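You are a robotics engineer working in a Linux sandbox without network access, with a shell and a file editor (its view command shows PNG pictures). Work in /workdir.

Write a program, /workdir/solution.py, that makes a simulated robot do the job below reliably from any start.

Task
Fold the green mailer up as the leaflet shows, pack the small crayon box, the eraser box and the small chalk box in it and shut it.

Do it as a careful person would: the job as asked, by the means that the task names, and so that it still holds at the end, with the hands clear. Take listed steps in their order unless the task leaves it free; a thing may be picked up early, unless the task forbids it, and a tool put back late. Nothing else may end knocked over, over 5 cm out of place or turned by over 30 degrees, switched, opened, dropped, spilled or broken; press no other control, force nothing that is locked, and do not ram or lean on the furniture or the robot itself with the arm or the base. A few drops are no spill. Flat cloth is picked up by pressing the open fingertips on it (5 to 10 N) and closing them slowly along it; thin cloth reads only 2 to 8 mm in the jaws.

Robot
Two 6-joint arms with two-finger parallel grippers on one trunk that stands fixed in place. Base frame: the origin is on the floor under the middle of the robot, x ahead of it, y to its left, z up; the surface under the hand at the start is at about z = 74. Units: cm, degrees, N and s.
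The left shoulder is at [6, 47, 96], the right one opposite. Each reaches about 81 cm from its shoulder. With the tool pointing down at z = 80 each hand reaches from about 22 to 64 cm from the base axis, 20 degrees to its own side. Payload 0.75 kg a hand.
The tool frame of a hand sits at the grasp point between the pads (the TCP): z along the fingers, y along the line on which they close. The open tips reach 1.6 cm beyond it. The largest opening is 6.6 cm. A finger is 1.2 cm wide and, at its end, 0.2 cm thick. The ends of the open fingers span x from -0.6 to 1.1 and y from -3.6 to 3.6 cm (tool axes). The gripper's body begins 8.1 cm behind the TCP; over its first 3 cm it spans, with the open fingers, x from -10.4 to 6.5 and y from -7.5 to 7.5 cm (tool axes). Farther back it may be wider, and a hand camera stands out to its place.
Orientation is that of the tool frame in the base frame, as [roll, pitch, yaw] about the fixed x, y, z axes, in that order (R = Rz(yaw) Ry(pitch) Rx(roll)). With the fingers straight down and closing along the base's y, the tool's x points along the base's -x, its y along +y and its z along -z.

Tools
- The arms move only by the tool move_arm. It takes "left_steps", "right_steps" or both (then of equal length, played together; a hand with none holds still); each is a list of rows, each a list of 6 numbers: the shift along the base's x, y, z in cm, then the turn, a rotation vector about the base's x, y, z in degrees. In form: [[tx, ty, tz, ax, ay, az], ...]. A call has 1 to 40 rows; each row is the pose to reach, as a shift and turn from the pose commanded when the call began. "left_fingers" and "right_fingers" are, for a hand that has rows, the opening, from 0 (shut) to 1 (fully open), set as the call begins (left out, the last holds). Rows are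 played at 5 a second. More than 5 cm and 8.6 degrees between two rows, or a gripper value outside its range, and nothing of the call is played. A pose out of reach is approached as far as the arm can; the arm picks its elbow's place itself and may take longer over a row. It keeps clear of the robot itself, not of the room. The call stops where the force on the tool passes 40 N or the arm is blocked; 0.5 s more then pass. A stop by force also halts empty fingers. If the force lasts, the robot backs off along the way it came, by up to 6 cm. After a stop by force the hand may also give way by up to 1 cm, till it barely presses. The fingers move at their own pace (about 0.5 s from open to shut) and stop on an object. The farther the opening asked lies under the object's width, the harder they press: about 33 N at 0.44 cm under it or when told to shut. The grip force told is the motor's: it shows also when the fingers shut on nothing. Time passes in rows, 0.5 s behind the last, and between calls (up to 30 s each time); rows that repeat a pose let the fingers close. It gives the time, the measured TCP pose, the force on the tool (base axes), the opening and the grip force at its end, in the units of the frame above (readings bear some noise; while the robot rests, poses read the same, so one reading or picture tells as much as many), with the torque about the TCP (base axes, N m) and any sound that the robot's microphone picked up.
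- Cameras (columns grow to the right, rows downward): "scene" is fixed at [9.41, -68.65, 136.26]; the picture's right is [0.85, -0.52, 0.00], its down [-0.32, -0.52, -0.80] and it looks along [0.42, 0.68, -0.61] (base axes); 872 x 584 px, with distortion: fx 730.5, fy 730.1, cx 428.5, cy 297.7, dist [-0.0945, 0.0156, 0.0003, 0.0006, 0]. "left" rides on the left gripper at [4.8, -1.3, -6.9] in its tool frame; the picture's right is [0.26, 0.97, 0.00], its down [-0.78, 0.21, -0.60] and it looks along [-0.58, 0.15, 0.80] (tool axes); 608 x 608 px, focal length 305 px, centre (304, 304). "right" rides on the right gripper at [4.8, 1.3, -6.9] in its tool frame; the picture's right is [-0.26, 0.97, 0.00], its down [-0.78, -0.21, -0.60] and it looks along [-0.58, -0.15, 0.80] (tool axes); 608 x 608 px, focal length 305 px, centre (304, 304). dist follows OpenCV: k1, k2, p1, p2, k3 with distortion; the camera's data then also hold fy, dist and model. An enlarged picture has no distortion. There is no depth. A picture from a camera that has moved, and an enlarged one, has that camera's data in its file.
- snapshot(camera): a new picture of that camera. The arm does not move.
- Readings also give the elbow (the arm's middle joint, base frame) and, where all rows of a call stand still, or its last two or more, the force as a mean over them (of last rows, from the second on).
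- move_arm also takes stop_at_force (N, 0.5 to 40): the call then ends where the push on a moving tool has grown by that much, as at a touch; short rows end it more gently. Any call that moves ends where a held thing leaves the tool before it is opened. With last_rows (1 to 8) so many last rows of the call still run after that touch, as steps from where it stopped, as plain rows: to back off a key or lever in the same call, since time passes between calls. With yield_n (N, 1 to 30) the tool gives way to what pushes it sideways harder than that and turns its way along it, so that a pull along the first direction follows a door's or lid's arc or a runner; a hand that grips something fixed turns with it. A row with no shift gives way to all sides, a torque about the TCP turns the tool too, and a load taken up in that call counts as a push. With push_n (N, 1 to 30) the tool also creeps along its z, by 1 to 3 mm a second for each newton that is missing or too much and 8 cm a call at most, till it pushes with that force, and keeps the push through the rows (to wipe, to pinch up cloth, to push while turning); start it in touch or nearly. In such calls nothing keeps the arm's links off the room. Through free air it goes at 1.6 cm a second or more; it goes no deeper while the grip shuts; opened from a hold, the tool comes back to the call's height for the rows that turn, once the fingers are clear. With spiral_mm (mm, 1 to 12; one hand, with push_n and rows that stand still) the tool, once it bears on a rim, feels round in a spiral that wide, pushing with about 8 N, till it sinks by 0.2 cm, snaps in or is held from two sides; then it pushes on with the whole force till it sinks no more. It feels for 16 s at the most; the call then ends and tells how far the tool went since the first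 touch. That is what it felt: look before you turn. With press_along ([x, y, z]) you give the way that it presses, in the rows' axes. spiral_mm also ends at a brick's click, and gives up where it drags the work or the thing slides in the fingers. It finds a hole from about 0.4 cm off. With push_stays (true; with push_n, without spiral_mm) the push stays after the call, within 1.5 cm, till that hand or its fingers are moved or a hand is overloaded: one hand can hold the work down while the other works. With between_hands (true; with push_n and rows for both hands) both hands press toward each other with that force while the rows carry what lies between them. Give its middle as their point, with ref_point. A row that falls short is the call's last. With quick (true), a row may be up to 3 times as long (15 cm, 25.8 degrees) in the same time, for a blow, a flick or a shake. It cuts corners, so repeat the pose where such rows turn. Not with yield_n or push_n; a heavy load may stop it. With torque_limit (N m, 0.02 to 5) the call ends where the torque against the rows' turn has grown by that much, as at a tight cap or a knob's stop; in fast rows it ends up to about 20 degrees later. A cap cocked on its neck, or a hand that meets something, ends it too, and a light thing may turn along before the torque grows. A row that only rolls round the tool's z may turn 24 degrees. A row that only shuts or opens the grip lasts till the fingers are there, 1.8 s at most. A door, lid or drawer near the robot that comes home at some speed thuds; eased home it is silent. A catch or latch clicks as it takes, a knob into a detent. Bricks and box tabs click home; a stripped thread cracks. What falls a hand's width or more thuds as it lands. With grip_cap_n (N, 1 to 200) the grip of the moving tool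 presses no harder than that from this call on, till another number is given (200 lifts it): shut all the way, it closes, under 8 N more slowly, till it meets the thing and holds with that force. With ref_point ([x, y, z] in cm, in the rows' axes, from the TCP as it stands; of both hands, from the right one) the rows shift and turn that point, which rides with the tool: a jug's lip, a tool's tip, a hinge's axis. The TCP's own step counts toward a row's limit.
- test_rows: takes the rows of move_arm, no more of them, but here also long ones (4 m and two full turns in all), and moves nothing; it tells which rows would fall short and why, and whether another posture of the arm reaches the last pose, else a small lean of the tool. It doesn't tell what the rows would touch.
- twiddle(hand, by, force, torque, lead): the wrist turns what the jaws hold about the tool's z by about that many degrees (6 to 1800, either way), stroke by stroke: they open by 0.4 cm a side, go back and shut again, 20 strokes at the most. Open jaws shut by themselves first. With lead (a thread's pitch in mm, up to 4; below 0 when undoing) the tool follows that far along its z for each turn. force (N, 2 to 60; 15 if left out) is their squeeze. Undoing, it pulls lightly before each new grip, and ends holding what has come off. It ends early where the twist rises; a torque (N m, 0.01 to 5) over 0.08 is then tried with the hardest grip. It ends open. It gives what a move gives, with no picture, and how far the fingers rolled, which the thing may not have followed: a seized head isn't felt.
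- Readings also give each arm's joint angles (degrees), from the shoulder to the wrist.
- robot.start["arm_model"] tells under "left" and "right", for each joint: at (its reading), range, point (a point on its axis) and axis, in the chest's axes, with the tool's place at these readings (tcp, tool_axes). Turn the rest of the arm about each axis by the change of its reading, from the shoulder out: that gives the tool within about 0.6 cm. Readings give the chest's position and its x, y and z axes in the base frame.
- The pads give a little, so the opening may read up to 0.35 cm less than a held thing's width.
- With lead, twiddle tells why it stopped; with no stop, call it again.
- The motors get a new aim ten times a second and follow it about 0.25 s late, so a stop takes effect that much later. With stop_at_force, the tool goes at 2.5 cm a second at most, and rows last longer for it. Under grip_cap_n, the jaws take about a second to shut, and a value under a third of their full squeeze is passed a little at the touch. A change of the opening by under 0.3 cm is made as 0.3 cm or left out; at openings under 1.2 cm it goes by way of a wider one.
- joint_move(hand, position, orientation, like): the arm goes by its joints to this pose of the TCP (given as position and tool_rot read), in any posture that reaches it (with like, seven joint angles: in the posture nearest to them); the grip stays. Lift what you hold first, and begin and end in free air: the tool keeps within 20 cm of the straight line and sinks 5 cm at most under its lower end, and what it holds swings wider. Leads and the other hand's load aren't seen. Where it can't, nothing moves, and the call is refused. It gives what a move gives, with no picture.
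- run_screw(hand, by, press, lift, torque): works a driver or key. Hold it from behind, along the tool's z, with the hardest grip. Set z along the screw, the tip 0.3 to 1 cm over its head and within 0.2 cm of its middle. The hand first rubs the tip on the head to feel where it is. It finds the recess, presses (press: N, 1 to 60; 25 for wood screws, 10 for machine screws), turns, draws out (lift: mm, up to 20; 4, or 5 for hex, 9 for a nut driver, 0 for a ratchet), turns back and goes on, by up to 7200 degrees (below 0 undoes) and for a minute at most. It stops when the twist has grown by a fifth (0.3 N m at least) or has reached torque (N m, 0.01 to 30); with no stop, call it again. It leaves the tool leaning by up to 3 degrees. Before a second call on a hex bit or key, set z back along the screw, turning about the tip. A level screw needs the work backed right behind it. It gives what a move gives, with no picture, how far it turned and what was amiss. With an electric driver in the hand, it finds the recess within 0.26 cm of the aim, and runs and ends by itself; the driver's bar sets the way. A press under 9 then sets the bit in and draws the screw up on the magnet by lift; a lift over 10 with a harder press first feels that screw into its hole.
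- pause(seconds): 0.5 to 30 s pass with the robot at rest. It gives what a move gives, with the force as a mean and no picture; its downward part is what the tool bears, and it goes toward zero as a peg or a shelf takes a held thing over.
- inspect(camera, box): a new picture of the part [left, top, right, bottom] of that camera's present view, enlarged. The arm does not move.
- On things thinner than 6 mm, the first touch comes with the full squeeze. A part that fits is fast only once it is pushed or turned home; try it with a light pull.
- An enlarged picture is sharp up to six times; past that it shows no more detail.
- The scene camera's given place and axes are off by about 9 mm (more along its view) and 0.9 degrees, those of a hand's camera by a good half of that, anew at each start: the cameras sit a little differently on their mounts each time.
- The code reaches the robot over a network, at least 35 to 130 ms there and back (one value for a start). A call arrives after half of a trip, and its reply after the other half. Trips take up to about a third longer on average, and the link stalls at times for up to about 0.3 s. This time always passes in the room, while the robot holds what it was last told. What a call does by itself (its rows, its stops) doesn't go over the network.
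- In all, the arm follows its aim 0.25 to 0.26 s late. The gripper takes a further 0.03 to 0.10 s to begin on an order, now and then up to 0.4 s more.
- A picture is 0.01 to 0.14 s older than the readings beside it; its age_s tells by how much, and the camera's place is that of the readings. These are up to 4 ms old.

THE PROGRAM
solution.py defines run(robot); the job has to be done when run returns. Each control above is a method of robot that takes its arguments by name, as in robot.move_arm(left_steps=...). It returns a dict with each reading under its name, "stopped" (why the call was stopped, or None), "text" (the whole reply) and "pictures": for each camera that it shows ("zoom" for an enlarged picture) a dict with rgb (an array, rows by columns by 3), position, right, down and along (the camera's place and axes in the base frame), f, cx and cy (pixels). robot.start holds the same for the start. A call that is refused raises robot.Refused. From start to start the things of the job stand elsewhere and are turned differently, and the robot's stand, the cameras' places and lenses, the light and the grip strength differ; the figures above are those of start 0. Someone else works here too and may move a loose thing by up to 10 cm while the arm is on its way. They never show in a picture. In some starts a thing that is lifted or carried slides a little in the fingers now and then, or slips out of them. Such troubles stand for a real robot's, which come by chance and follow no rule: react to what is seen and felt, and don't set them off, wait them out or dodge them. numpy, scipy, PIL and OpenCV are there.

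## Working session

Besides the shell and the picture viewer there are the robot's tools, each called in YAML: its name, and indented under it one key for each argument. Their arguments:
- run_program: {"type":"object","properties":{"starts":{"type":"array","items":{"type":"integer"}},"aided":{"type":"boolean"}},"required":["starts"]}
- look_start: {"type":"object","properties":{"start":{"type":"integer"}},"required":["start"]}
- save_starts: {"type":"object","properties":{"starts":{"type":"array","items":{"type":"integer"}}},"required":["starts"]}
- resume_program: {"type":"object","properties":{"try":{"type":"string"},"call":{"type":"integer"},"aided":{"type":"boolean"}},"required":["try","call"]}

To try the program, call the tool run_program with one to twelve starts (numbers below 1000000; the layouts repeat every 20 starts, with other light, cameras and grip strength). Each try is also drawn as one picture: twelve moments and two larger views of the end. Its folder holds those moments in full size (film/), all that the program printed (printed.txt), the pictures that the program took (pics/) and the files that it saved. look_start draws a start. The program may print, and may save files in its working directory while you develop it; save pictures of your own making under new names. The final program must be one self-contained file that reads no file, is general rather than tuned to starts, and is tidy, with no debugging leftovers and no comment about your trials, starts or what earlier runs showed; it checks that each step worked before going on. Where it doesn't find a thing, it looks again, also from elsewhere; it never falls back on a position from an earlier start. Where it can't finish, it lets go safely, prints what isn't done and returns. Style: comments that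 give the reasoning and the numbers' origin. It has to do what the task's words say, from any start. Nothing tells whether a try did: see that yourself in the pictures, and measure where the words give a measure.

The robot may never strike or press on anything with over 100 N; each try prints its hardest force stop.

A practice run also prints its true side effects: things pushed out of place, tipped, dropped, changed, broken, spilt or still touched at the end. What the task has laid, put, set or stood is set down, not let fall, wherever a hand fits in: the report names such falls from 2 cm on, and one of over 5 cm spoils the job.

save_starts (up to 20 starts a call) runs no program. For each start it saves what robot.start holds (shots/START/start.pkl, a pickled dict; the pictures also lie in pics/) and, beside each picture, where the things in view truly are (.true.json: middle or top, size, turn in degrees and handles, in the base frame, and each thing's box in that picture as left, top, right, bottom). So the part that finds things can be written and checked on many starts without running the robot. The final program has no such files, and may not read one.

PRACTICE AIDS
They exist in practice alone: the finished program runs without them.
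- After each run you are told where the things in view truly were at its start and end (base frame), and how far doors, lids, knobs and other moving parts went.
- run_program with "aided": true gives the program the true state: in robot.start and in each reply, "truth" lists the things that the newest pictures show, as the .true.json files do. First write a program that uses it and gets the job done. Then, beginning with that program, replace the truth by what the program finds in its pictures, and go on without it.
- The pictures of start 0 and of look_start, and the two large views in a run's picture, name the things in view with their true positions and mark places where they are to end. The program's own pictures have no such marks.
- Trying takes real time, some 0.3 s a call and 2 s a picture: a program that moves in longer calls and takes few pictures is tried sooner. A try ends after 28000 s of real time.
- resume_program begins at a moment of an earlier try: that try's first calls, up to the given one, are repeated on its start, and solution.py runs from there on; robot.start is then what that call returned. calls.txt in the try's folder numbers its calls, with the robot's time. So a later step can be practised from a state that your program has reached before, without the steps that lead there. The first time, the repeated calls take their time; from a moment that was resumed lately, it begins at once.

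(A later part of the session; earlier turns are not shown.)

```bash
cd /workdir; cat src/g_work.py src/h_walls.py
```

```text
from f_survey import *

# ----------------------------------------------------------------------------------------------
# Working on the mailer. Poses from here on are in the mailer's axes; they are written for the
# right hand and mirrored for the left.
# ----------------------------------------------------------------------------------------------

END = {"left": "L", "right": "R"}

# Fingers straight down, named by the side that the hand's camera is on.
CAM_LEFT, CAM_FRONT, CAM_RIGHT, CAM_BACK = (rz(a) @ DOWN for a in (0, 90, 180, -90))

# From here a hand's camera has the whole mailer in view, also with the lid upright.
WATCH = Pose((21, 0, 13), ry(25) @ CAM_RIGHT)

# Where a hand takes a panel to hold the mailer (flat coordinates), and the creases' angles then.
GRIPS = {
    "front": (Pose((3.5, -7.75, 0), rx(90) @ ry(28) @ CAM_LEFT), dict(front=84)),
    "lid": (Pose((7.0, 14.15, 0), attitude((-sin(55), -cos(55), 0), (-cos(55), sin(55), 0))), dict(back=92, lid=0)),
    "tuck": (Pose((6.2, 23.73, 0), attitude((-sin(75), -cos(75), 0), (-cos(75), sin(75), 0))), dict(back=90, lid=0, tuck=0)),
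}

# A crease gives back a third of its fold, and takes about 5 s to set.
SETTING_ROWS = 24


def sided(side, pose):
    if side == "right":
        return pose
    mirror = np.diag([-1.0, 1, 1])
    return Pose(mirror @ pose.p, mirror @ pose.R @ np.diag([1.0, -1, 1]))


def finger_at(point, R, opening, outward):
    """Tip pose that puts the inner edge of one fingertip on `point`: that of the finger on the `outward` side."""
    y = R[:, 1] * np.sign(R[:, 1] @ np.asarray(outward, float))
    return Pose(np.asarray(point, float) - y * opening / 2, R)


def grip(side, part, angles):
    return sided(side, folded(angles)[part] @ GRIPS[part][0])


class Work(Rig):
    """The robot and what it believes of the mailer: its pose `box` and its creases' `angles`."""

    def __init__(self, robot):
        super().__init__(robot)
        self.box, self.angles = None, dict.fromkeys(NAMES[1:], 0.0)
        self.cast = np.zeros(2)

    def go(self, paths, fingers=None, **options):
        self.move({s: [self.box @ p for p in (path if isinstance(path, list) else [path])] for s, path in paths.items()},
                  fingers, **options)

    def at(self, side):
        return self.box.inv() @ self.hands[side].aim

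    def tip(self, side):
        return self.box.inv() @ self.hands[side].tip

    def lag(self, side, most):
        """By how much a pushing hand stays behind its aim."""
        lag = self.at(side).p - self.tip(side).p
        return lag * min(1, most / (np.linalg.norm(lag) + 1e-9))

    def swing(self, side, start, goal):
        return [self.box.inv() @ p for p in self.hands[side].swing(self.box @ start, self.box @ goal)]

    def route(self, side, goal):
        """Waypoints to `goal` that do all turning beyond the hand's own end of the mailer."""
        def outside(pose):
            x, y, z = sided(side, pose).p
            return Pose((-SIDE[side] * max(x, 21), max(y, -3), max(z, 11)), pose.R)

        start = outside(self.at(side))
        return [start] + self.swing(side, start, outside(goal)) + [goal]

    def travel(self, side, goal, opening):
        self.go({side: self.route(side, goal)}, {side: opening}, free=True)

    def look(self, *creases, hands=tuple(SIDE), or_else=()):
        """Fits the model anew. The named creases may be far from what was believed, and `or_else` lists
        other sets of angles that the last action may have left. Returns how far the mailer has moved."""
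        views, fits = [self.view(c) for c in ("scene", *hands) if c not in self.holding], []
        for other in ({}, *or_else):
            pose, angles = climb(views, self.box, {**self.angles, **other}, creases)
            doubts = {n: 6 if n in creases else 2 for n in angles}
            fits.append(Fit([copy(v) for v in views], pose, angles, (0.6, 0.6, 0.01, 0.01, 0.01, 2), (0.1, 0.2), doubts))
        fit = max(fits, key=lambda f: f.support - len(f.against))
        note(self, views, creases, fits, fit)
        check(fit.support > 80 and fit.agreement > 0.6, "the mailer does not look as it should")
        moved = vec(1, 0.2) @ self.box.gap(fit.pose)
        self.box, self.angles = on_table(*fit.pose.p[:2], fit.pose.yaw), fit.angles
        return moved

    def approach(self, side, goal, opening, *creases):
        """Goes to `goal`, just short of the work, and looks from there."""
        self.travel(side, goal, opening)
        check(self.look(*creases) < 3, "the mailer has moved")

    def watch(self, *sides):
        self.go({s: self.route(s, sided(s, WATCH)) for s in sides}, free=True)

    def open_and_leave(self, side, opening, distance=8):
        tip = self.tip(side)
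        self.holding.pop(side, None)
        self.go({side: tip}, {side: opening}, rest=2, grip_cap_n=200)
        self.go({side: backed(tip, distance)}, step=2, free=True)

    def shut_on_card(self, side, pose):
        """The card reads 0.2 cm between the pads."""
        self.go({side: pose}, {side: 0}, rest=3, grip_cap_n=200)
        check(0.08 < self.hands[side].opening < 0.5, "the fingers missed the card")

    def let_go(self):
        for side, part in list(self.holding.items()):
            if part == "front":
                # Friction keeps the wall up to 11 degrees beyond where it springs to: it is left at the inner end of that band.
                self.go({side: [grip(side, part, dict(front=a)) for a in (92, 88)]}, step=1)
                self.angles["front"] = 88
            self.open_and_leave(side, 3.5)
            self.watch(side)

    def hold(self, side, part, place):
        """The hand takes the mailer by that panel, slides it to `place` and keeps it down on the table."""
        if self.holding.get(side) != part:
            self.let_go()
            self.approach(side, backed(grip(side, part, self.angles), 8), 3.0 if part == "front" else 5.0, "front", "back")
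            pose = grip(side, part, self.angles)
            self.go({side: [backed(pose, 5), pose]}, step=2, free=True)
            self.shut_on_card(side, pose)
            self.holding[side] = part
            self.angles.update(GRIPS[part][1])
            self.go({side: grip(side, part, self.angles).shifted(0, 0, -0.1 - self.hands[side].depth(5))}, step=1)
        if not near(self.box, place, 1.0, 3):
            in_hand = self.hands[side].tip.inv() @ self.box
            try:
                self.move({side: place @ self.at(side)}, step=2)
            finally:
                box = self.hands[side].tip @ in_hand
                self.box = on_table(*box.p[:2], box.yaw)
            check(self.hands[side].opening > 0.08, "the mailer slipped out of the fingers")

    def withdraw(self):
        """Both hands let go of the mailer and draw back along their fingers, the holding one last."""
        for side in sorted(SIDE, key=lambda s: s in self.holding):
            x, y, z = self.tip(side).p
            if abs(x) < 20 and abs(y) < 27 and z < 22 or z < 6:
                self.open_and_leave(side, max(self.hands[side].opening, 2.5 * (self.hands[side].opening > 0.08)))
            self.holding.pop(side, None)

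    def recover(self):
        """After trouble the hands get clear, and the mailer is looked at afresh."""
        self.withdraw()
        self.look(*NAMES[1:], hands=())
        self.watch(*SIDE)
        self.look(*NAMES[1:])
from g_work import *

# ----------------------------------------------------------------------------------------------
# The front and the back wall
# ----------------------------------------------------------------------------------------------

# The blank is worked on here, clear of the tray and the leaflet, and turned so that the gripper's
# rail, which reaches 16 cm in front of the middle, keeps off the robot's platform.
FLAT = on_table(32.8, -20.5, -65)

OUTLINE = np.pad(np.vstack([p["outline"] for p in PANELS.values()]), ((0, 0), (0, 1)))


def next_stop(box):
    """The way to FLAT goes in turns of 40 degrees at most, between the platform (x 17) and the tray (y 2)."""
    turn = wrap(FLAT.yaw - box.yaw)
    if abs(turn) <= 40:
        return FLAT
    yaw = box.yaw + turn / np.ceil(abs(turn) / 40)
    outline = on_table(0, 0, yaw)(OUTLINE)
    return on_table(max(FLAT.p[0], 18 - outline[:, 0].min()), min(FLAT.p[1], 1.1 - outline[:, 1].max()), yaw)


def on_blank(point):
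    ring = point[:2] + [(1.3 * cos(a), 1.3 * sin(a)) for a in range(0, 360, 45)]
    return np.mean(np.any([within(p["outline"], ring) for p in PANELS.values()], 0)) > 0.8


def drag_paths(work, goal):
    """Tip poses (base frame) of two shut hands that lean outward, 18 cm apart, as they move the blank to `goal`."""
    stations = [work.box.toward(goal, t) for t in np.linspace(0, 1, 4)]
    across = work.box.toward(goal, 0.5).R.T @ (0, 1, 0)
    for offset, lean in ((9, 25), (12, 25), (15, 25), (12, 35), (15, 35), (17, 42), (12, 45)):
        points = {"left": across * offset, "right": across * (offset - 18)}
        paths = {s: [Pose(b(points[s] + (0, 0, CARD / 2)), rz(-90) @ sided(s, Pose(R=ry(lean if s == "left" else 25) @ CAM_RIGHT)).R)
                     for b in stations] for s in SIDE}
        if on_blank(points["left"]) and all(work.hands[s].reaches(p) for s in SIDE for p in paths[s]):
            return paths
    raise Trouble("the flat mailer is out of reach")


def drag(work, goal):
    """The pads grip the card better than the card does the table, so two fingertips that press with 9 N steer it."""
    hands = work.hands
    work.move({s: hands[s].swing(hands[s].aim, p[0].shifted(0, 0, 8)) for s, p in drag_paths(work, goal).items()},
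              dict.fromkeys(SIDE, 0), free=True)
    check(work.look() < 4, "the mailer has moved")
    paths = drag_paths(work, goal)
    work.move({s: p[0].shifted(0, 0, 0.8) for s, p in paths.items()}, free=True)
    paths = {s: [p.shifted(0, 0, -hands[s].depth(9)) for p in path] for s, path in paths.items()}
    work.move({s: p[0] for s, p in paths.items()}, step=1)
    work.move({s: p[1:] for s, p in paths.items()}, step=1.5)
    # The soft arms stay behind. That is made up for, but for the part with which they only pull at each other.
    lag = {s: np.clip(hands[s].aim.p - hands[s].tip.p, -1.5, 1.5) * (1, 1, 0) for s in SIDE}
    line = unit(hands["left"].tip.p - hands["right"].tip.p)
    strain = line * (line @ (lag["left"] - lag["right"])) / 2
    work.move({s: hands[s].aim.shifted(lag[s] - SIDE[s] * strain) for s in SIDE}, step=1)
    work.box = goal
    work.move({s: [hands[s].tip.shifted(0, 0, z) for z in (0, 1, 8)] for s in SIDE}, step=1.5, free=True)


def lies_ready(box):
    """The rail's corner, at (4.2, -16), has to pass the platform by more than the 1 cm that the robot itself keeps."""
    return near(box, FLAT, 2, 8) and box((4.2, -16, 0))[0] > 18.7


def lay_ready(work):
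    for _ in range(9):
        if lies_ready(work.box):
            return
        drag(work, next_stop(work.box))
        work.look()
    raise Trouble("the flat mailer did not follow the fingers")


def pinch_up(work, name, pinch, opening, guess, leans):
    """Raises a panel that lies flat or nearly so. One fingertip presses down just inside of its crease,
    the other shuts lightly on its free edge, and the hand leans about the first fingertip."""
    hand, angle = work.hands["right"], work.angles[name]

    def go(lean, width, fingers=None, **options):
        work.go({"right": pinch(lean, width).shifted(0, 0, -depth)}, fingers, **options)

    work.go({"right": pinch(leans[0], opening).shifted(0, 0, 0.7)}, {"right": opening}, free=True)
    depth = hand.depth(14) + 0.15
    go(leans[0], opening, step=1)
    depth += np.clip(hand.depth(16) + work.lag("right", 2)[2], -0.4, 0.4)
    go(leans[0], guess, {"right": 0}, rest=5, grip_cap_n=10)
    # While the panel is still low, jaws that shut by a quarter have lost its edge. Later they shut as it tips over.
    least, lean = 0.75 * guess * (angle < 22), leans[0]
    for further in leans[1:]:
        if hand.opening >= least:
            lean = further
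            go(lean, hand.opening, step=2)
    held = hand.opening >= least
    stands = held and hand.opening < 2
    if held:
        work.call("pause", seconds=5)
    lean = 5 if stands else lean / 2
    go(lean, hand.opening)
    # The press is eased first, or the opening fingers would shove the blank.
    eased, wide = pinch(lean, hand.opening).shifted(0, 0, 0.15), 2.5 if stands else opening
    work.go({"right": eased}, step=1)
    work.go({"right": eased}, {"right": wide}, rest=2, grip_cap_n=200)
    work.go({"right": [eased.shifted(0, 0, 0.6), pinch(5, opening).shifted(0, 0, 8)]}, step=2, free=True)
    work.angles[name] = 70 if stands else angle + (20 if held else 5)
    work.look(name, or_else=[{name: angle}])


def front_pinch(lean, opening):
    return finger_at((7, -4.85, CARD / 2), rx(2.5 - lean) @ CAM_RIGHT, opening, (0, 1, 0))


def front_fork(angle, radius=3.6):
    """Astride the front wall. The hand never leans toward the robot, or its rail would meet the platform."""
    return Pose(folded({"front": angle})["front"]((7, -5.15 - radius, 0)), rx(90 - max(angle, 90)) @ CAM_RIGHT)


def raise_front(work):
    for _ in range(8):
        angle = work.angles["front"]
        if angle > 50:
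            break
        lay_ready(work)
        if work.tip("left").p[0] > -19 or work.tip("left").p[2] > 16:
            work.watch("left")
        if not near(work.at("right"), front_pinch(5, 6.6).shifted(0, 0, 8), 4, 20):
            work.approach("right", front_pinch(5, 6.6).shifted(0, 0, 8), 6.6, "front")
        pinch_up(work, "front", front_pinch, 6.6, 6.1 - angle / 20, (0, 14, 27, 40) if angle < 9 else (5, 20, 35, 50))
    check(work.angles["front"] > 50, "the front wall does not come up")
    for _ in range(3):
        if work.angles["front"] > 80:
            return work.watch("right")
        angle = work.angles["front"]
        if not near(work.at("right"), front_fork(angle).shifted(0, 0, 5), 4, 20):
            work.approach("right", front_fork(angle).shifted(0, 0, 5), 4.5, "front")
        work.go({"right": [front_fork(angle).shifted(0, 0, z) for z in (4, 0)]}, {"right": 4.5}, step=2, free=True)
        work.shut_on_card("right", front_fork(max(angle, 85)))
        # 147 degrees is as far as the rail lets the hand lean.
        work.go({"right": [front_fork(a) for a in (105, 125, 147)]}, rest=SETTING_ROWS)
        work.go({"right": [front_fork(a) for a in (125, 105, 92)]})
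        work.open_and_leave("right", 3.0, 5)
        work.angles["front"] = 87
        work.look("front")
    check(work.angles["front"] > 80, "the front wall does not stay up")


def ear_pinch(lean, opening):
    return finger_at((8.5, 7.6, CARD / 2), ry(2.5 - lean) @ CAM_FRONT, opening, (-1, 0, 0))


def ear_fork(back, ear, camera_below):
    """Grip on the right back ear. No single grip lets the wrist roll all the way, so there are two."""
    slant, x, radius, roll = (25, 11.2, 2.8, 1) if camera_below else (47, 11.3, 3.0, -1)
    R = attitude((-cos(slant), -sin(slant), 0), (roll * sin(slant), -roll * cos(slant), 0))
    return folded({"back": back, "earBR": ear})["earBR"] @ Pose((x, 5.15 + radius, 0), R)


def raise_back(work):
    """The back wall has no free edge, so it is raised by its right ear."""
    if work.angles["back"] < 72 and not near(work.box, FLAT, 3.5, 12):
        work.hold("right", "front", FLAT)
        work.let_go()
    if work.angles["back"] < 40:
        for _ in range(5):
            if work.angles["earBR"] > 17:
                break
            work.approach("right", ear_pinch(5, 5.8).shifted(0, 0, 8), 5.8, "earBR")
            pinch_up(work, "earBR", ear_pinch, 5.8, 5.3, (0, 16, 24, 32, 48))
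        check(work.angles["earBR"] > 17, "the back ear does not come up")
        back = max(work.angles["back"], 0)
        # The fingers come at 55 degrees to keep the rail off the table; the lower one passes under the ear's edge.
        pose = ear_fork(back, 55 - back / 2, True)
        over = pose.shifted(-0.8 * folded({"back": back, "earBR": 55 - back / 2})["earBR"].R[:, 2])
        work.go({"right": work.swing("right", work.at("right"), backed(over, 6))}, {"right": 3.6}, free=True)
        work.go({"right": over}, step=1.5, free=True)
        work.shut_on_card("right", pose)
        path = [ear_fork(a, e, True) for a, e in ((15, 45), (30, 35), (50, 20), (70, 5), (90, 0), (105, -10)) if a > back]
        work.go({"right": path}, rest=SETTING_ROWS)
        work.go({"right": [ear_fork(a, 0, True) for a in (85, 68)]})
        work.open_and_leave("right", 3.0, 6)
        work.angles.update(back=57, earBR=0)
    for _ in range(3):
        if work.angles["back"] > 72:
            return
        work.approach("right", backed(ear_fork(max(work.angles["back"], 50), 0, False), 6), 3.5, "back", "earBR")
        check(work.angles["back"] > 40, "the back wall does not come up")
        pose = ear_fork(max(work.angles["back"], 50), work.angles["earBR"], False)
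        work.go({"right": pose}, step=2, free=True)
        work.shut_on_card("right", pose)
        work.go({"right": [ear_fork(a, e, False) for a, e in ((90, 0), (120, -10), (142, -22))]}, rest=SETTING_ROWS)
        work.go({"right": [ear_fork(a, e, False) for a, e in ((120, -10), (100, 0), (88, 0))]})
        work.open_and_leave("right", 3.0, 6)
        work.angles.update(back=82, earBR=-4)
        work.watch("right")
        work.look("back")
    check(work.angles["back"] > 72, "the back wall does not stay up")
```

```bash
cd /workdir; cat src/i_sides.py src/j_items.py src/z_run.py
```

```text
from h_walls import *

# ----------------------------------------------------------------------------------------------
# Ears and side walls: one hand holds the mailer, the other works at its own end
# ----------------------------------------------------------------------------------------------

# For each wall's ear: the hand's lean, the height of the push, and (ear's angle, hand's turn) on the way.
EAR_PATHS = {"back": (50, 1.3, ((-25, 15), (0, 15), (45, 10), (90, 0), (115, -6), (136, -12))),
             "front": (30, 2.3, ((-25, 10), (0, 10), (45, 5), (90, 0), (115, 0), (134, 0)))}


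def ear_name(wall, side):
    return "ear" + wall[0].upper() + END[side]


def ear_push(side, wall, wall_angle, angle, yaw):
    lean, height, _ = EAR_PATHS[wall]
    toward, ear = 1 if wall == "back" else -1, ear_name(wall, "right")
    point = folded({wall: wall_angle, ear: angle})[ear]((9 + 3.7, toward * (5.15 + height), -0.55))
    return sided(side, Pose(point, rz(toward * yaw) @ ry(lean) @ CAM_RIGHT))


def fold_ears(work, side):
    """Shut fingers push each ear to 135 degrees, from where it springs back to about 76."""
    ears = [ear_name(wall, side) for wall in EAR_PATHS]
    for _ in range(3):
        todo = [wall for wall in EAR_PATHS if work.angles[ear_name(wall, side)] < 55]
        if not todo:
            return
        # The mailer is turned so that the working wrist stays clear of its stops and of its straight pose.
        work.hold(OTHER[side], "front", on_table(33, -20.3, -95 if side == "left" else -88))
        work.approach(side, sided(side, WATCH), 0, "back", *ears)
        for wall in todo:
            path = [ear_push(side, wall, work.angles[wall], *k) for k in EAR_PATHS[wall][2]]
            work.go({side: work.route(side, backed(path[0], 6)) + path[:1]}, free=True)
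            work.go({side: path[1:]}, step=1.5)
            work.go({side: path[-1].shifted(work.lag(side, 0.8))}, rest=SETTING_ROWS)
            work.go({side: path[4:1:-1] + [backed(path[2], 8)]}, step=1.5, free=True)
            work.angles[ear_name(wall, side)] = 76
        work.watch(side)
        work.look(*ears)
    raise Trouble(f"the {side} ears do not stay in")


def under_flap(side, x, z):
    return sided(side, finger_at((x, -1.5, z), ry(45) @ CAM_FRONT, 5.0, (1, 0, 0)))


def raise_flap(work, side):
    """The holding hand tips the mailer by 9 degrees, so that a finger gets under the flap. That finger
    stands the outer wall up and bends the rest over its top."""
    holder, end = OTHER[side], END[side]
    work.approach(side, under_flap(side, 24, 8), 5.0, "front")
    level, edge = work.at(holder), vec(-9.3, 0, 0)
    tipped = sided(side, Pose(edge, ry(-9)) @ Pose(-edge) @ sided(side, level.shifted(0, 0, 0.5)))
    work.go({holder: tipped, side: under_flap(side, 24.5, 2.6)}, step=1.5)
    work.go({side: under_flap(side, 19.6, 2.8)}, step=1.5)
    arc = [under_flap(side, 9.3 + 10.3 * cos(a), 10.3 * sin(a)) for a in (22, 38, 55, 72, 88)]
    over = [under_flap(side, 9.3 - 4.55 * sin(a), 5.84 + 4.55 * cos(a)) for a in (15, 30, 45, 60, 75, 92)]
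    work.go({holder: level, side: arc[0]}, step=1)
    work.go({side: arc[1:] + over}, step=2, rest=SETTING_ROWS)
    work.go({side: [over[3], under_flap(side, 9.3, 9.5), under_flap(side, 14, 8), under_flap(side, 19, 8)]}, step=2.5, free=True)
    work.angles.update({"outer" + end: 50, "top" + end: 42, "inner" + end: 8})


def astride(side, x, z, opening=6.6, lean=0, yaw=0):
    """The fingers on both sides of the side wall, placed by the inner one."""
    return sided(side, finger_at((x, -1.8, z), rz(yaw) @ ry(lean) @ CAM_BACK, opening, (-1, 0, 0)))


def lay_over(work, side):
    """The inner finger pushes on the flap, so that the outer wall stands up and the rest lies over the ears.
    A flap that has sprung out again stays curled: it is dragged by a spot just beyond its last crease."""
    rest, top, inner = (work.angles[name + END[side]] for name in ("outer", "top", "inner"))
    curled = top + inner > 75

    def on_inner(outer, lean, yaw):
        x, _, z = folded(dict(outerR=outer, topR=top, innerR=inner))["innerR"]((17.1, 0, 0.3) if curled else (19.0, 0, -0.3))
        return astride(side, x, z, 6.6, lean, yaw)

    path = [on_inner(rest, 10, -12), on_inner(rest / 2 + 48, 5, 0), on_inner(96, 5, 0)]
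    start = path[0].shifted(-0.7 * SIDE[side], 0, 1.2) if curled else on_inner(rest - 25, 10, -20)
    work.travel(side, start.shifted(-2 * SIDE[side], 0, 2), 6.6)
    work.go({side: [start] + path + [astride(side, 5.9, 4.9, lean=6)]}, step=1.5)


def clamp(work, side):
    """The jaws press the inner wall against the outer one; both and the ears between them then read 0.85 cm.
    Its tab drags on the bottom and has to rise by 0.4 cm: so they grip low, and rock to lift the inner pad."""
    hand = work.hands[side]
    for _ in range(4):
        height = 0.9 + np.clip(work.lag(side, 2)[2], -0.5, 0)
        work.go({side: astride(side, 8.45, height, 0.85, -5)}, {side: 0}, step=1, rest=3, grip_cap_n=200)
        if hand.opening > 1.15:
            work.go({side: astride(side, 8.45, 1.0, 0.85, 7)}, step=1, rest=2)
        if not 1.15 < hand.opening < 3:
            break
        work.go({side: astride(side, 8.45, height, 0.85, 0)}, {side: hand.opening + 0.8}, step=1, rest=2)
    return 0.6 < hand.opening <= 1.15


def roll_flap(work, side):
    """The inner finger pushes the inner wall down inside. The jaws clamp it and draw it down till its tab
    catches in the slot: with a hard grip at first, then with one that slides."""
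    end, hand = END[side], work.hands[side]
    lay_over(work, side)
    work.go({side: [astride(side, 5.9, 4.6, 3.9, 3), astride(side, 6.1, 1.6, 3.9)]}, {side: 3.9}, step=1)
    work.go({side: astride(side, 6.9, 0.9, 2.8, -5)}, {side: 2.8}, step=1)
    if clamp(work, side):
        work.go({side: astride(side, 8.45, 0.9 - hand.depth(17), 0.85, -5)}, step=0.5, rest=2)
        work.go({side: astride(side, 8.45, 0.9, 0.85)}, {side: 2.0}, step=1, rest=2)
        work.go({side: astride(side, 8.45, 2.0, 0.85, 3)}, step=1)
        work.go({side: work.at(side)}, {side: 0}, rest=5, grip_cap_n=12)
        work.go({side: astride(side, 8.45, 1.2 - hand.depth(17), 0.85)}, step=0.5, rest=2)
    work.go({side: work.tip(side)}, {side: hand.opening + 2.2}, step=1, rest=2, grip_cap_n=200)
    work.go({side: [astride(side, 8.3, 8, 0.85), astride(side, 15, 10, 0.85, 10, -20)]}, free=True)
    work.angles.update({"outer" + end: 90, "top" + end: 80, "inner" + end: 100, "earF" + end: 90, "earB" + end: 90})


def press_home(work, side):
    """A press on the wall's top drives the tab through its slot; it clicks 0.5 cm below the first touch."""
    def above(x, z):
        return sided(side, Pose((x, -1.5, z), ry(50) @ CAM_FRONT))

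    work.go({side: work.route(side, above(9, 8.5)) + [above(7.4, 6.3)]}, {side: 0}, free=True)
    work.go({side: above(7.4, 5.2 - work.hands[side].depth(12))}, step=0.5, rest=2)
    work.go({side: [above(7.4, 6.5), above(9, 8.5)]}, step=1.5, free=True)
    work.angles.update({"top" + END[side]: 88, "inner" + END[side]: 92})


def fold_side(work, side):
    holder, end = OTHER[side], END[side]
    creases = [name + end for name in ("outer", "top", "inner")]
    work.heard = ""
    for _ in range(4):
        if work.angles["outer" + end] < 35:
            work.hold(holder, "lid", on_table(33, -20.3, -90 if side == "right" else -93))
            raise_flap(work, side)
        # With its flap up the mailer can come nearer to the tray, and so into the left arm's reach.
        work.hold(holder, "lid", on_table(33, -20.3, -90) if side == "right" else on_table(35, -10, -90))
        work.approach(side, sided(side, WATCH), 6.6, "front", *creases)
        if 35 <= work.angles["outer" + end] < 80:
            roll_flap(work, side)
            work.watch(side)
            work.look("front", *creases, or_else=[dict(zip(creases, (51, 50, 52)))])
        if work.angles["outer" + end] >= 80:
            press_home(work, side)
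            if "click" in work.heard:
                return
            set_front_upright(work, side)
    raise Trouble(f"the {side} side wall does not click home")


def set_front_upright(work, side):
    """The tab only finds its slot while the front wall stands upright, and that may have sunk outward."""
    def before(y, z):
        return sided(side, Pose((6, y, z), ry(15) @ CAM_BACK))

    work.go({side: work.route(side, before(-8.5, 7.5)) + [before(-8.5, 4.5)]}, {side: 0}, free=True)
    work.go({side: before(-5.7, 4.5)}, step=1, rest=2)
    work.go({side: [before(-8, 4.5), before(-8, 9)]}, step=2, free=True)
    work.angles["front"] = 90
from i_sides import *

# ----------------------------------------------------------------------------------------------
# Seeing the three small boxes
# ----------------------------------------------------------------------------------------------
# A box's axes: origin in the middle of its underside, x across, y along it. Its colour is a sector
# of tints: (hue, spread about it, least strength). The last three say where the fingertips let it go in
# the mailer: at which x, rolled by how much (so that the outer finger's back clears the side wall), and
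# how high. No finger fits beside the middle box, so it is let go as it enters between the others.

Item = namedtuple("Item", "name size colour x roll height")

ITEMS = (
    Item("eraser box", (4.2, 6.2, 1.6), (-5, 20, 0.08), 4.6, -14, 1.5),
    Item("chalk box", (3.6, 8.4, 1.6), (152, 25, 0.1), -5.0, 14, 1.45),
    Item("crayon box", (5.0, 9.0, 1.7), (-85, 14, 0.25), -0.3, 0, 2.25),
)

CUBE = np.array([(x, y, z) for z in (0, 1) for x, y in ((-0.5, -0.5), (0.5, -0.5), (0.5, 0.5), (-0.5, 0.5))])
TRAY_FLOOR = TABLE + 0.4


def table_tint(view):
    """The camera's colour cast, from the pale table."""
    pale = (view.bright > 110) & (np.abs(view.tint).max(2) < 0.25)
    return np.median(view.tint[pale], 0) if pale.any() else np.zeros(2)


class ItemViews:
    """Some views with their votes for one box's colour. Dark things have no vote: they may hide the box."""

    def __init__(self, item, views, cast):
        self.item, self.views, self.votes, self.on_pale = item, views, [], []
        hue, spread, least = item.colour
        for view in views:
            # Where the picture is burnt out, it has no cast either.
            tint = view.tint - cast * (view.rgb.min(2, keepdims=True) < 245)
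            along, across = np.moveaxis(tint @ rz(hue)[:2, :2], 2, 0)
            own = (along > least) & (np.abs(across) < 0.02 + along * np.tan(np.radians(spread))) & (view.bright > 45)
            self.votes.append(np.where(own, 1.0, -1.0 * (view.bright > 75)))
            self.on_pale.append(np.where(own | (np.hypot(along, across) < 0.12), self.votes[-1], 0))

    def shares(self, pose):
        """For each view, the shares of the box's silhouette that vote for and against it, and its size in
        pixels. The printed band along the top is left out."""
        body, band, out = pose(CUBE * self.item.size), pose(CUBE[4:] * self.item.size * (0.48, 1, 1)), []
        for view, vote in zip(self.views, self.votes):
            if view.depth(body).min() < 1.5:
                continue
            hull, strip = (cv2.convexHull(np.round(view.project(P) * 16).astype(np.int32)) for P in (body, band))
            mask = np.zeros(vote.shape, np.uint8)
            cv2.fillConvexPoly(mask, hull, 1, shift=4)
            cv2.fillConvexPoly(mask, strip, 0, shift=4)
            inside, area = vote[mask > 0], cv2.contourArea(hull) / 256 - cv2.contourArea(strip) / 256 + 1
            out.append((np.sum(inside > 0) / area, np.sum(inside < 0) / area, area))
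        return np.array(out or [(0, 0, 1)])

    def fit(self, pose, spread):
        """The pose near `pose` that takes in most votes, and the share of the box that is then seen. `spread`
        gives the likely shifts and turns in the box's own axes; going that far costs 1 % of the silhouette."""
        free = np.flatnonzero(spread)
        sizes = self.shares(pose)[:, 2].mean()

        def moved(x):
            return pose @ nudge(np.eye(6)[free].T @ (x * np.take(spread, free)))

        def cost(x):
            pro, contra, area = self.shares(moved(x)).T
            return 0.01 * x @ x - (pro - contra) @ area / sizes

        x = np.zeros(len(free))
        for size in (1, -0.5, 0.2):
            simplex = np.vstack([x, x + size * np.eye(len(x))])
            x = minimize(cost, x, method="Nelder-Mead", options=dict(initial_simplex=simplex, xatol=0.02, fatol=0.002)).x
        return moved(x), self.shares(moved(x))[:, 0].max()

    def find(self):
        """The box as it lies flat anywhere in view, and the share of it that is seen. It shows as two
        stripes of its colour on the pale tray or table, which tells it from the gloss on the wooden floor."""
        stripes = [(CUBE[:4, :2] * (0.3, 1) + (x, 0)) * self.item.size[:2] for x in (-0.35, 0.35)]
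        pose, share = match(self.views, self.on_pale, TRAY_FLOOR + 1.3, stripes, range(0, 180, 10))
        if share < 0.2:
            return pose, 0.0
        return self.fit(Pose((*pose.p[:2], TRAY_FLOOR), pose.R), (1, 1, 0.2, 0, 0, 10))
from l_close import *

# ----------------------------------------------------------------------------------------------
# The job, in the leaflet's order
# ----------------------------------------------------------------------------------------------


def find_mailer(work):
    work.box = survey(work)


STEPS = [
    ("find the flat mailer", find_mailer),
    ("fold the front wall up", raise_front),
    ("fold the back wall up", raise_back),
    ("fold the left ears in", fold_ears, "left"),
    ("fold the right ears in", fold_ears, "right"),
    ("roll the right side wall", fold_side, "right"),
    ("roll the left side wall", fold_side, "left"),
    *((f"pack the {item.name}", pack, item) for item in ITEMS),
    ("leave the wings room beside the boxes", make_room),
    ("fold the left wing in", fold_wing, "left"),
    ("fold the right wing in", fold_wing, "right"),
    ("fold the tuck", fold_tuck),
    ("shut the lid", shut_lid),
]


def attempt(work, name, step, *arguments):
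    """Each step first looks at what is left of it, so it can be begun again after trouble."""
    for again in range(4):
        try:
            if again and work.box:
                work.recover()
            step(work, *arguments)
            return True
        except (Trouble, np.linalg.LinAlgError) as trouble:
            log("TROUBLE", trouble)
            print(f"Trouble at '{name}': {trouble}")
            stop_here()
    return False


def give_up(work, steps):
    try:
        if work.box:
            work.withdraw()
        work.move({s: hand.tip.shifted(0, 0, max(0, 98 - hand.tip.p[2])) for s, hand in work.hands.items()}, step=2)
    except Trouble as trouble:
        print("The hands may not be clear:", trouble)
    print("Not done:", "; ".join(name for name, *_ in steps))


def run(robot):
    work = Work(robot)
    for k, step in enumerate(STEPS):
        if not attempt(work, *step):
            return give_up(work, STEPS[k:])
    print("The mailer is folded, packed and shut.")
```

```bash
cd /workdir; cat src/k_pack.py src/l_close.py
```

```text
from j_items import *

# ----------------------------------------------------------------------------------------------
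# Packing: the right hand holds the lid, the left lays the boxes side by side on the bottom
# ----------------------------------------------------------------------------------------------

# As far from the tray as the left arm reaches into the mailer.
PACKING = on_table(33.5, -9.2, -107)

# Leaning to the front by LEAN, the gripper fits between lid and front wall when its tip is at y = LANE.
LEAN, LANE = 29, 0.6

# The way in from the left, and the place from which the hand's camera sees the whole bottom.
BESIDE = Pose((-21, -3, 9), rx(LEAN + 7) @ CAM_FRONT)
OVER = Pose((-1.5, 0.3, 9), rx(LEAN + 4) @ CAM_FRONT)

LOOKOUTS = [Pose(p, rx(-lean) @ DOWN) for *p, lean in (
    (33, 20, 96, 0), (45, 20, 96, 0), (32, 34, 95, 0), (30, 8, 100, 25), (41, 8, 100, 25), (50, 30, 92, 0))]


def grasp(lean):
    """Across the box, 1 cm over its underside, and as far back as suits LANE."""
    return Pose((0, 0.25, 1.05), rx(lean) @ CAM_FRONT)


def swing_to(work, goal, fingers=None):
    hand = work.hands["left"]
    work.move({"left": hand.swing(hand.aim, goal)}, fingers, free=True)


def seek(work, item):
    """Looks from more and more places till the box is seen well. Returns its pose and the camera's cast."""
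    views = []
    for lookout in LOOKOUTS:
        swing_to(work, lookout, {"left": FULL_OPENING})
        views.append(work.view("left"))
        work.cast = table_tint(views[0])
        pose, share = ItemViews(item, views[-2:], work.cast).find()
        log("seek", item.name, pose.p, pose.yaw, share)
        if share > 0.6:
            return pose


def plan_grasp(hand, pose):
    """The box's pose, turned end for end if need be, and a lean at which the hand can take it."""
    ends = sorted((pose, pose @ Pose(R=rz(180))), key=lambda p: wrist_distance("left", p @ grasp(LEAN)))
    for lean in (LEAN, 20, 12, 36, 4, 45):
        for end in ends:
            tip = end @ grasp(lean)
            if all(hand.reaches(p) for p in (tip, backed(tip, 9), tip.shifted(0, 0, 6))):
                return end, lean
    raise Trouble("a box lies out of reach")


def pick(work, item, pose):
    """Closes in on the box in three stages, with a look before each, as it may have been moved. Returns the grip's lean."""
    hand = work.hands["left"]
    pose, lean = plan_grasp(hand, pose)
    swing_to(work, backed(pose @ grasp(lean), 9), {"left": min(item.size[0] + 2, FULL_OPENING)})
    for distance, most in ((3.5, 2.0), (0, 0.8), (0, 0.6)):
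        seen, share = ItemViews(item, [work.view("left")], work.cast).fit(pose, (1, 1, 0.15, 0, 0, 8))
        log("pick", distance, pose.inv()(seen.p), wrap(seen.yaw - pose.yaw), share, "off", truth_off(item.name, seen))
        if share < 0.5 or not near(seen, pose, most, 12):
            work.move({"left": backed(hand.aim, max(0, 86 - hand.aim.p[2]))}, step=2, free=True)
            raise Trouble(f"the {item.name} is not where it was")
        pose = Pose((*seen.p[:2], np.clip(seen.p[2], TABLE, TRAY_FLOOR + 0.3)), seen.R)
        work.move({"left": backed(pose @ grasp(lean), distance)}, step=1.5, free=True)
    # 15 N holds the box, yet lets it swivel between the pads as it is laid down.
    work.move({"left": hand.aim}, {"left": 0}, rest=5, grip_cap_n=15)
    work.holding["left"] = item.name
    return hand.aim, lean


def in_hand(work, item, held):
    """The box's pose in the hand, from its picture; the jaws have set it square and in the middle."""
    hand = work.hands["left"]
    check(abs(hand.opening - item.size[0]) < 0.5, f"the {item.name} is not in the fingers")
    seen, share = ItemViews(item, [work.view("left")], work.cast).fit(hand.tip @ held, (0.1, 1.5, 0.7, 15, 2, 2))
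    log("in hand", (held.inv() @ hand.tip.inv() @ seen).p, rotvec((held.inv() @ hand.tip.inv() @ seen).R), share)
    return hand.tip.inv() @ seen if share > 0.5 else held


def raised(pose, height):
    """Higher up the hand leans more, so that the gripper's bracket passes in front of the tuck's edge."""
    return Pose(pose.p + (0, 0, height), rx(min(height, 7)) @ pose.R)


def leave_mailer(work):
    tip = work.at("left")
    if tip.p[0] > -12:
        up = raised(tip, max(0, 9 - tip.p[2])).shifted(np.clip(tip.p[0], -4.3, 4.3) - tip.p[0], 0, 0)
        work.go({"left": [up, Pose((*BESIDE.p[:2], up.p[2]), BESIDE.R)]}, step=2, free=True)


def lay_in(work, item, held):
    width, length, _ = item.size

    def laid(held):
        # Laid flat, the box has to leave the tuck 0.7 cm at the front wall.
        ahead = held.inv().p[1]
        y = np.clip(LANE - ahead, length / 2 - 4.3, 4.9 - length / 2) + ahead
        return Pose((item.x, y, item.height), ry(item.roll) @ rx(LEAN) @ CAM_FRONT)

    def height_to_clear(held):
        """By how much the hand has to be raised for the box to pass 0.8 cm over the rim."""
        return 6.8 + 7 - (raised(laid(held), 7) @ held)(CUBE * item.size)[:, 2].min()

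    beside = Pose((*BESIDE.p[:2], item.height + height_to_clear(held)), BESIDE.R)
    swing_to(work, PACKING @ beside)
    work.hold("right", "lid", PACKING)
    held = in_hand(work, item, held)
    goal, over = laid(held), height_to_clear(held)
    check(abs(goal.p[1] - LANE) < 0.7 and over < 9.5, f"the {item.name} has slid in the fingers")
    try:
        work.go({"left": [Pose((*beside.p[:2], goal.p[2] + over), beside.R), raised(goal, over).shifted(0, -0.2, 0)]}, free=True)
        check(abs(work.hands["left"].opening - width) < 0.5, f"the {item.name} has slipped out of the fingers")
        work.go({"left": [raised(goal, z) for z in (over - 0.5, 3)]}, step=1.5)
        check(work.lag("left", 3)[2] > -1, f"the {item.name} caught on the rim")
        work.go({"left": goal.shifted(work.lag("left", 0.5) * (1, 1, 0) + (0, 0, 0.4))}, step=1)
        work.go({"left": work.at("left").shifted(np.clip(goal.p[0] - work.tip("left").p[0], -0.6, 0.6), 0, -0.4)}, step=1)
        del work.holding["left"]
        work.go({"left": work.at("left").shifted(0, 0, max(0, -0.1 - work.lag("left", 2)[2]))}, {"left": width + 0.4}, rest=3)
    finally:
        leave_mailer(work)


def put_back(work, tip):
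    """Sets a box down again where it was taken, feeling for the tray, as it may hang lower in the fingers now."""
    hand = work.hands["left"]
    work.holding.pop("left", None)
    if hand.opening > 1:
        swing_to(work, tip.shifted(0, 0, 6))
        work.move({"left": tip.shifted(0, 0, 0.2)}, step=1)
        work.move({"left": hand.tip}, {"left": min(hand.opening + 1.5, FULL_OPENING)}, rest=3)
    work.move({"left": hand.tip.shifted(0, 0, max(0, 84 - hand.tip.p[2]))}, step=2, free=True)


def look_inside(work):
    """For each box, the places (a 1 mm grid at the height of their tops) where the mailer's inside shows its colour."""
    swing_to(work, work.box @ BESIDE, {"left": FULL_OPENING})
    work.go({"left": OVER}, free=True)
    view = work.view("left")
    leave_mailer(work)
    grid = np.moveaxis(np.mgrid[-8.4:8.45:0.1, -5:5.05:0.1, 1.75:2][..., 0], 0, -1)
    shown = {item: sample(ItemViews(item, [view], work.cast).votes[0], view.project(work.box(grid))) > 0.5 for item in ITEMS}
    return {item: grid[binary_opening(mask, np.ones((3, 3)))] for item, mask in shown.items()}


def take(work, item, pose):
    # The gripper needs 15 cm between the box and the tip of the lid's left wing.
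    short = 15 - np.linalg.norm((pose.p - work.box((-13.1, 6, 0)))[:2])
    if short > 0:
        work.hold("right", "lid", PACKING.shifted(0, -min(short + 1.5, 14), 0))
    tip, lean = pick(work, item, pose)
    try:
        check(abs(work.hands["left"].opening - item.size[0]) < 0.5, f"the fingers missed the {item.name}")
        work.move({"left": tip.shifted(0, 0, 6)}, step=2, free=True)
        lay_in(work, item, grasp(lean).inv())
    except Trouble:
        put_back(work, tip)
        raise


def pack(work, item):
    """A box that is found nowhere outside may have fallen into the mailer at an earlier attempt."""
    work.hold("right", "lid", PACKING)
    work.approach("left", sided("left", WATCH), FULL_OPENING)
    pose = seek(work, item)
    if pose is not None:
        take(work, item, pose)
    tops = look_inside(work)
    log("inside", [(i.name, len(t), np.percentile(t[:, 0], (1, 99)) if len(t) else 0) for i, t in tops.items()])
    check(len(tops[item]) > 6 * item.size[0] * item.size[1], f"the {item.name} is not in the mailer")


def make_room(work):
    """The wings come down as far in as x = 7.4. A box that lies beyond is slid inward under a pressing fingertip."""
    hand = work.hands["left"]
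    for _ in range(3):
        work.hold("right", "lid", PACKING)
        tops = [t for t in look_inside(work).values() if len(t) > 100]
        edge, top = max(((e, t) for t in tops for e in np.percentile(t[:, 0], (1, 99))), key=lambda k: abs(k[0]), default=(0, None))
        log("room", edge)
        if abs(edge) < 7.45:
            return
        x, y, _ = top.mean(0)
        touch = Pose((np.clip(x, -6, 6), np.clip(y, 0, LANE), 1.75), ry(-14 * np.sign(edge)) @ rx(LEAN) @ CAM_FRONT)
        work.go({"left": [raised(touch, z) for z in (7, 1)]}, {"left": 0}, step=2, free=True)
        slide = vec(np.sign(edge) * 6.7 - edge, 0.3, 0)
        work.go({"left": touch.shifted(slide / 3 - (0, 0, hand.depth(4)))}, step=0.7)
        for _ in range(2):
            # The stretched arm gives about 1 cm before the box begins to slide.
            left = np.clip(touch.p + slide - work.tip("left").p, -2, 2) * (1, 0.5, 0)
            work.go({"left": work.at("left").shifted(left)}, step=0.7)
        work.go({"left": work.tip("left").shifted(0, 0, 1)}, step=1)
        leave_mailer(work)
from k_pack import *

# ----------------------------------------------------------------------------------------------
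# Wings, tuck and lid
# ----------------------------------------------------------------------------------------------

# Here the left arm reaches round its wing, and at CLOSING the right one.
LEFT_WING, CLOSING = on_table(34, -10, -102), on_table(33, -11, -76)

# (wing's angle, hand's turn) on the way of a wing, and of the last push, which goes further if need be.
WING_PATH = ((-25, 20), (0, 18), (35, 8), (65, -2), (95, -12), (125, -24))


def lid_part(name, lid, **angles):
    return folded({"back": 90, "lid": lid, **angles})[name]


def wing_push(side, angle, yaw):
    point = lid_part("wingR", 0, wingR=angle)((8.26 + 3.9, 16.66, -0.35))
    return sided(side, Pose(point, rz(yaw) @ ry(42) @ CAM_RIGHT))


def fold_wing(work, side):
    """The other hand keeps the lid upright by its tuck, and shut fingers push the wing round. Under 87 degrees
    it would land on the side wall and over 100 on the boxes; the pictures give 3 degrees too much."""
    wing, push = "wing" + END[side], 150
    for _ in range(4):
        work.hold(OTHER[side], "tuck", LEFT_WING if side == "left" else CLOSING)
        work.approach(side, sided(side, WATCH), 0, wing)
        angle = work.angles[wing]
        if angle > 91 or push >= 175 and angle > 85:
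            return
        if angle > 70:
            push = min(175, push + (96 - angle) / 0.6)
        path = [wing_push(side, *k) for k in WING_PATH if k[0] > angle - 50] + [wing_push(side, push, 26 - 0.39 * push)]
        work.go({side: work.route(side, backed(path[0], 5)) + path[:1]}, free=True)
        for pose in path[1:]:
            work.go({side: pose.shifted(work.lag(side, 1.2))}, step=1.5)
        work.go({side: path[-1].shifted(work.lag(side, 1.2))}, rest=SETTING_ROWS)
        clear = wing_push(side, 70, -5)
        work.go({side: [path[-2], path[-3], clear, backed(clear, 8)]}, step=1.5, free=True)
        work.angles[wing] = 93
    raise Trouble(f"the {side} wing does not stay in")


def backstop(y):
    return sided("left", Pose((2.5, y, 3.2), rz(42) @ ry(57) @ CAM_FRONT))


def set_backstop(work):
    """The left fingers stand behind the back wall, or bending the tuck and the lid would push the mailer away."""
    if not near(work.at("left"), backstop(5.75), 0.7, 5):
        work.go({"left": work.route("left", backstop(8).shifted(-8, 0, 0)) + [backstop(7)]}, {"left": 0}, free=True)
        work.go({"left": backstop(5.75)}, step=1)


def clear_backstop(work):
    work.go({"left": [backstop(7.5), backstop(8.5).shifted(-8, 0, 1), Pose((-21, 4, 12), backstop(0).R)]}, step=2, free=True)


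def fold_tuck(work):
    """The hand rolls the tuck to 108 degrees, as far as the wings let it; it springs back to 57."""
    for _ in range(3):
        if work.angles["tuck"] > 40:
            return
        work.hold("right", "tuck", CLOSING)
        work.approach("left", sided("left", WATCH), 0)
        set_backstop(work)
        rolled = [grip("right", "tuck", dict(back=90, tuck=a)) for a in (20, 45, 70, 90, 108)]
        work.go({"right": [pose.shifted(0, 0, -0.3) for pose in rolled]}, step=2, rest=SETTING_ROWS)
        work.go({"right": rolled[3:1:-1]}, step=2)
        work.open_and_leave("right", 2.0, 9)
        work.angles["tuck"] = 57
        work.look("tuck", hands=("right",))
    check(work.angles["tuck"] > 40, "the tuck does not stay bent")


CAGE = 4.3

# (lid's angle, tuck's angle, hand's pitch): the tuck is bent far enough to pass inside of the front wall.
CAGE_PATH = ((5, 105, -12), (18, 110, -6), (33, 111, 4), (48, 111, 16), (62, 110, 28))


def cage(lid, tuck, pitch):
    """One fingertip lies on the tuck and the other, CAGE from it, on the lid: so the hand sets both angles."""
    top, flap = lid_part("lid", lid), lid_part("tuck", lid, tuck=tuck)
    corner, across = top((-1, 20.93, 0)), rx(pitch) @ (0, CAGE, 0)
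    on_top, on_flap = corner - top.R[:, 2] * CARD / 2, corner - flap.R[:, 2] * CARD / 2
    down_flap, _ = np.linalg.solve(np.c_[flap.R[1:, 1], top.R[1:, 1]], (on_top - on_flap - across)[1:])
    return Pose(on_flap + min(down_flap, 4.1) * flap.R[:, 1] + across / 2, rx(pitch) @ CAM_RIGHT)


def lid_press(lid, pitch, opening):
    """The same hand, placed by the fingertip that lies on the lid."""
    return finger_at(lid_part("lid", lid)((-1, 17.16, -CARD / 2)), rx(pitch) @ CAM_RIGHT, opening, (0, 1, 0))


def come_from_above(work, goal, opening):
    start = work.at("right")
    start = start.shifted(0, 0, max(0, 23 - start.p[2]))
    work.go({"right": [start] + work.swing("right", start, goal.shifted(0, 0, 4)) + [goal]}, {"right": opening}, free=True)


def swing_lid_down(work):
    lid, tuck = work.angles["lid"], work.angles["tuck"]
    set_backstop(work)
    if lid < 65:
        path = [cage(lid, t, max(-12, lid + t / 2 - 88)) for t in (tuck - 15, tuck + 10, max(tuck + 15, 90))]
        come_from_above(work, path[0], CAGE)
        # The wings enter between 24 and 43 degrees; one that lands on a side wall holds the hand back.
        work.go({"right": path[1:] + [cage(*k) for k in CAGE_PATH[:3] if k[0] > lid + 3]}, step=1)
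        check(np.linalg.norm(work.lag("right", 2)) < 1.1, "a wing stands on the side wall")
        work.go({"right": [cage(*k) for k in CAGE_PATH[3:] if k[0] > lid + 3] + [lid_press(72, 24, CAGE)]}, step=1)
    else:
        come_from_above(work, lid_press(55, 9, 4.8), 4.8)
    # From 72 degrees on the front wall keeps the tuck in, and the finger that did so can leave.
    work.go({"right": [lid_press(*k, 4.8) for k in ((80, 9), (88, -5), (91, -15))]}, {"right": 4.8}, step=1)
    # The tuck's edge meets the bottom 3 degrees beyond level, so the lid can't be pressed in too far.
    work.go({"right": work.at("right").shifted(0, 0, -0.2 - work.hands["right"].depth(10))}, step=0.5, rest=10)
    work.go({"right": [work.at("right").shifted(0, 0, z) for z in (1.5, 9)]}, step=1.5, free=True)
    work.angles.update(lid=90, tuck=91)
    clear_backstop(work)


def shut_lid(work):
    for _ in range(3):
        if work.angles["lid"] < 86:
            swing_lid_down(work)
        work.watch(*SIDE)
        work.call("pause", seconds=5)
        work.look("lid", or_else=[dict(lid=40, tuck=70), dict(lid=5, tuck=57)])
        if work.angles["lid"] >= 86:
            return
    raise Trouble("the lid does not stay shut")
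```

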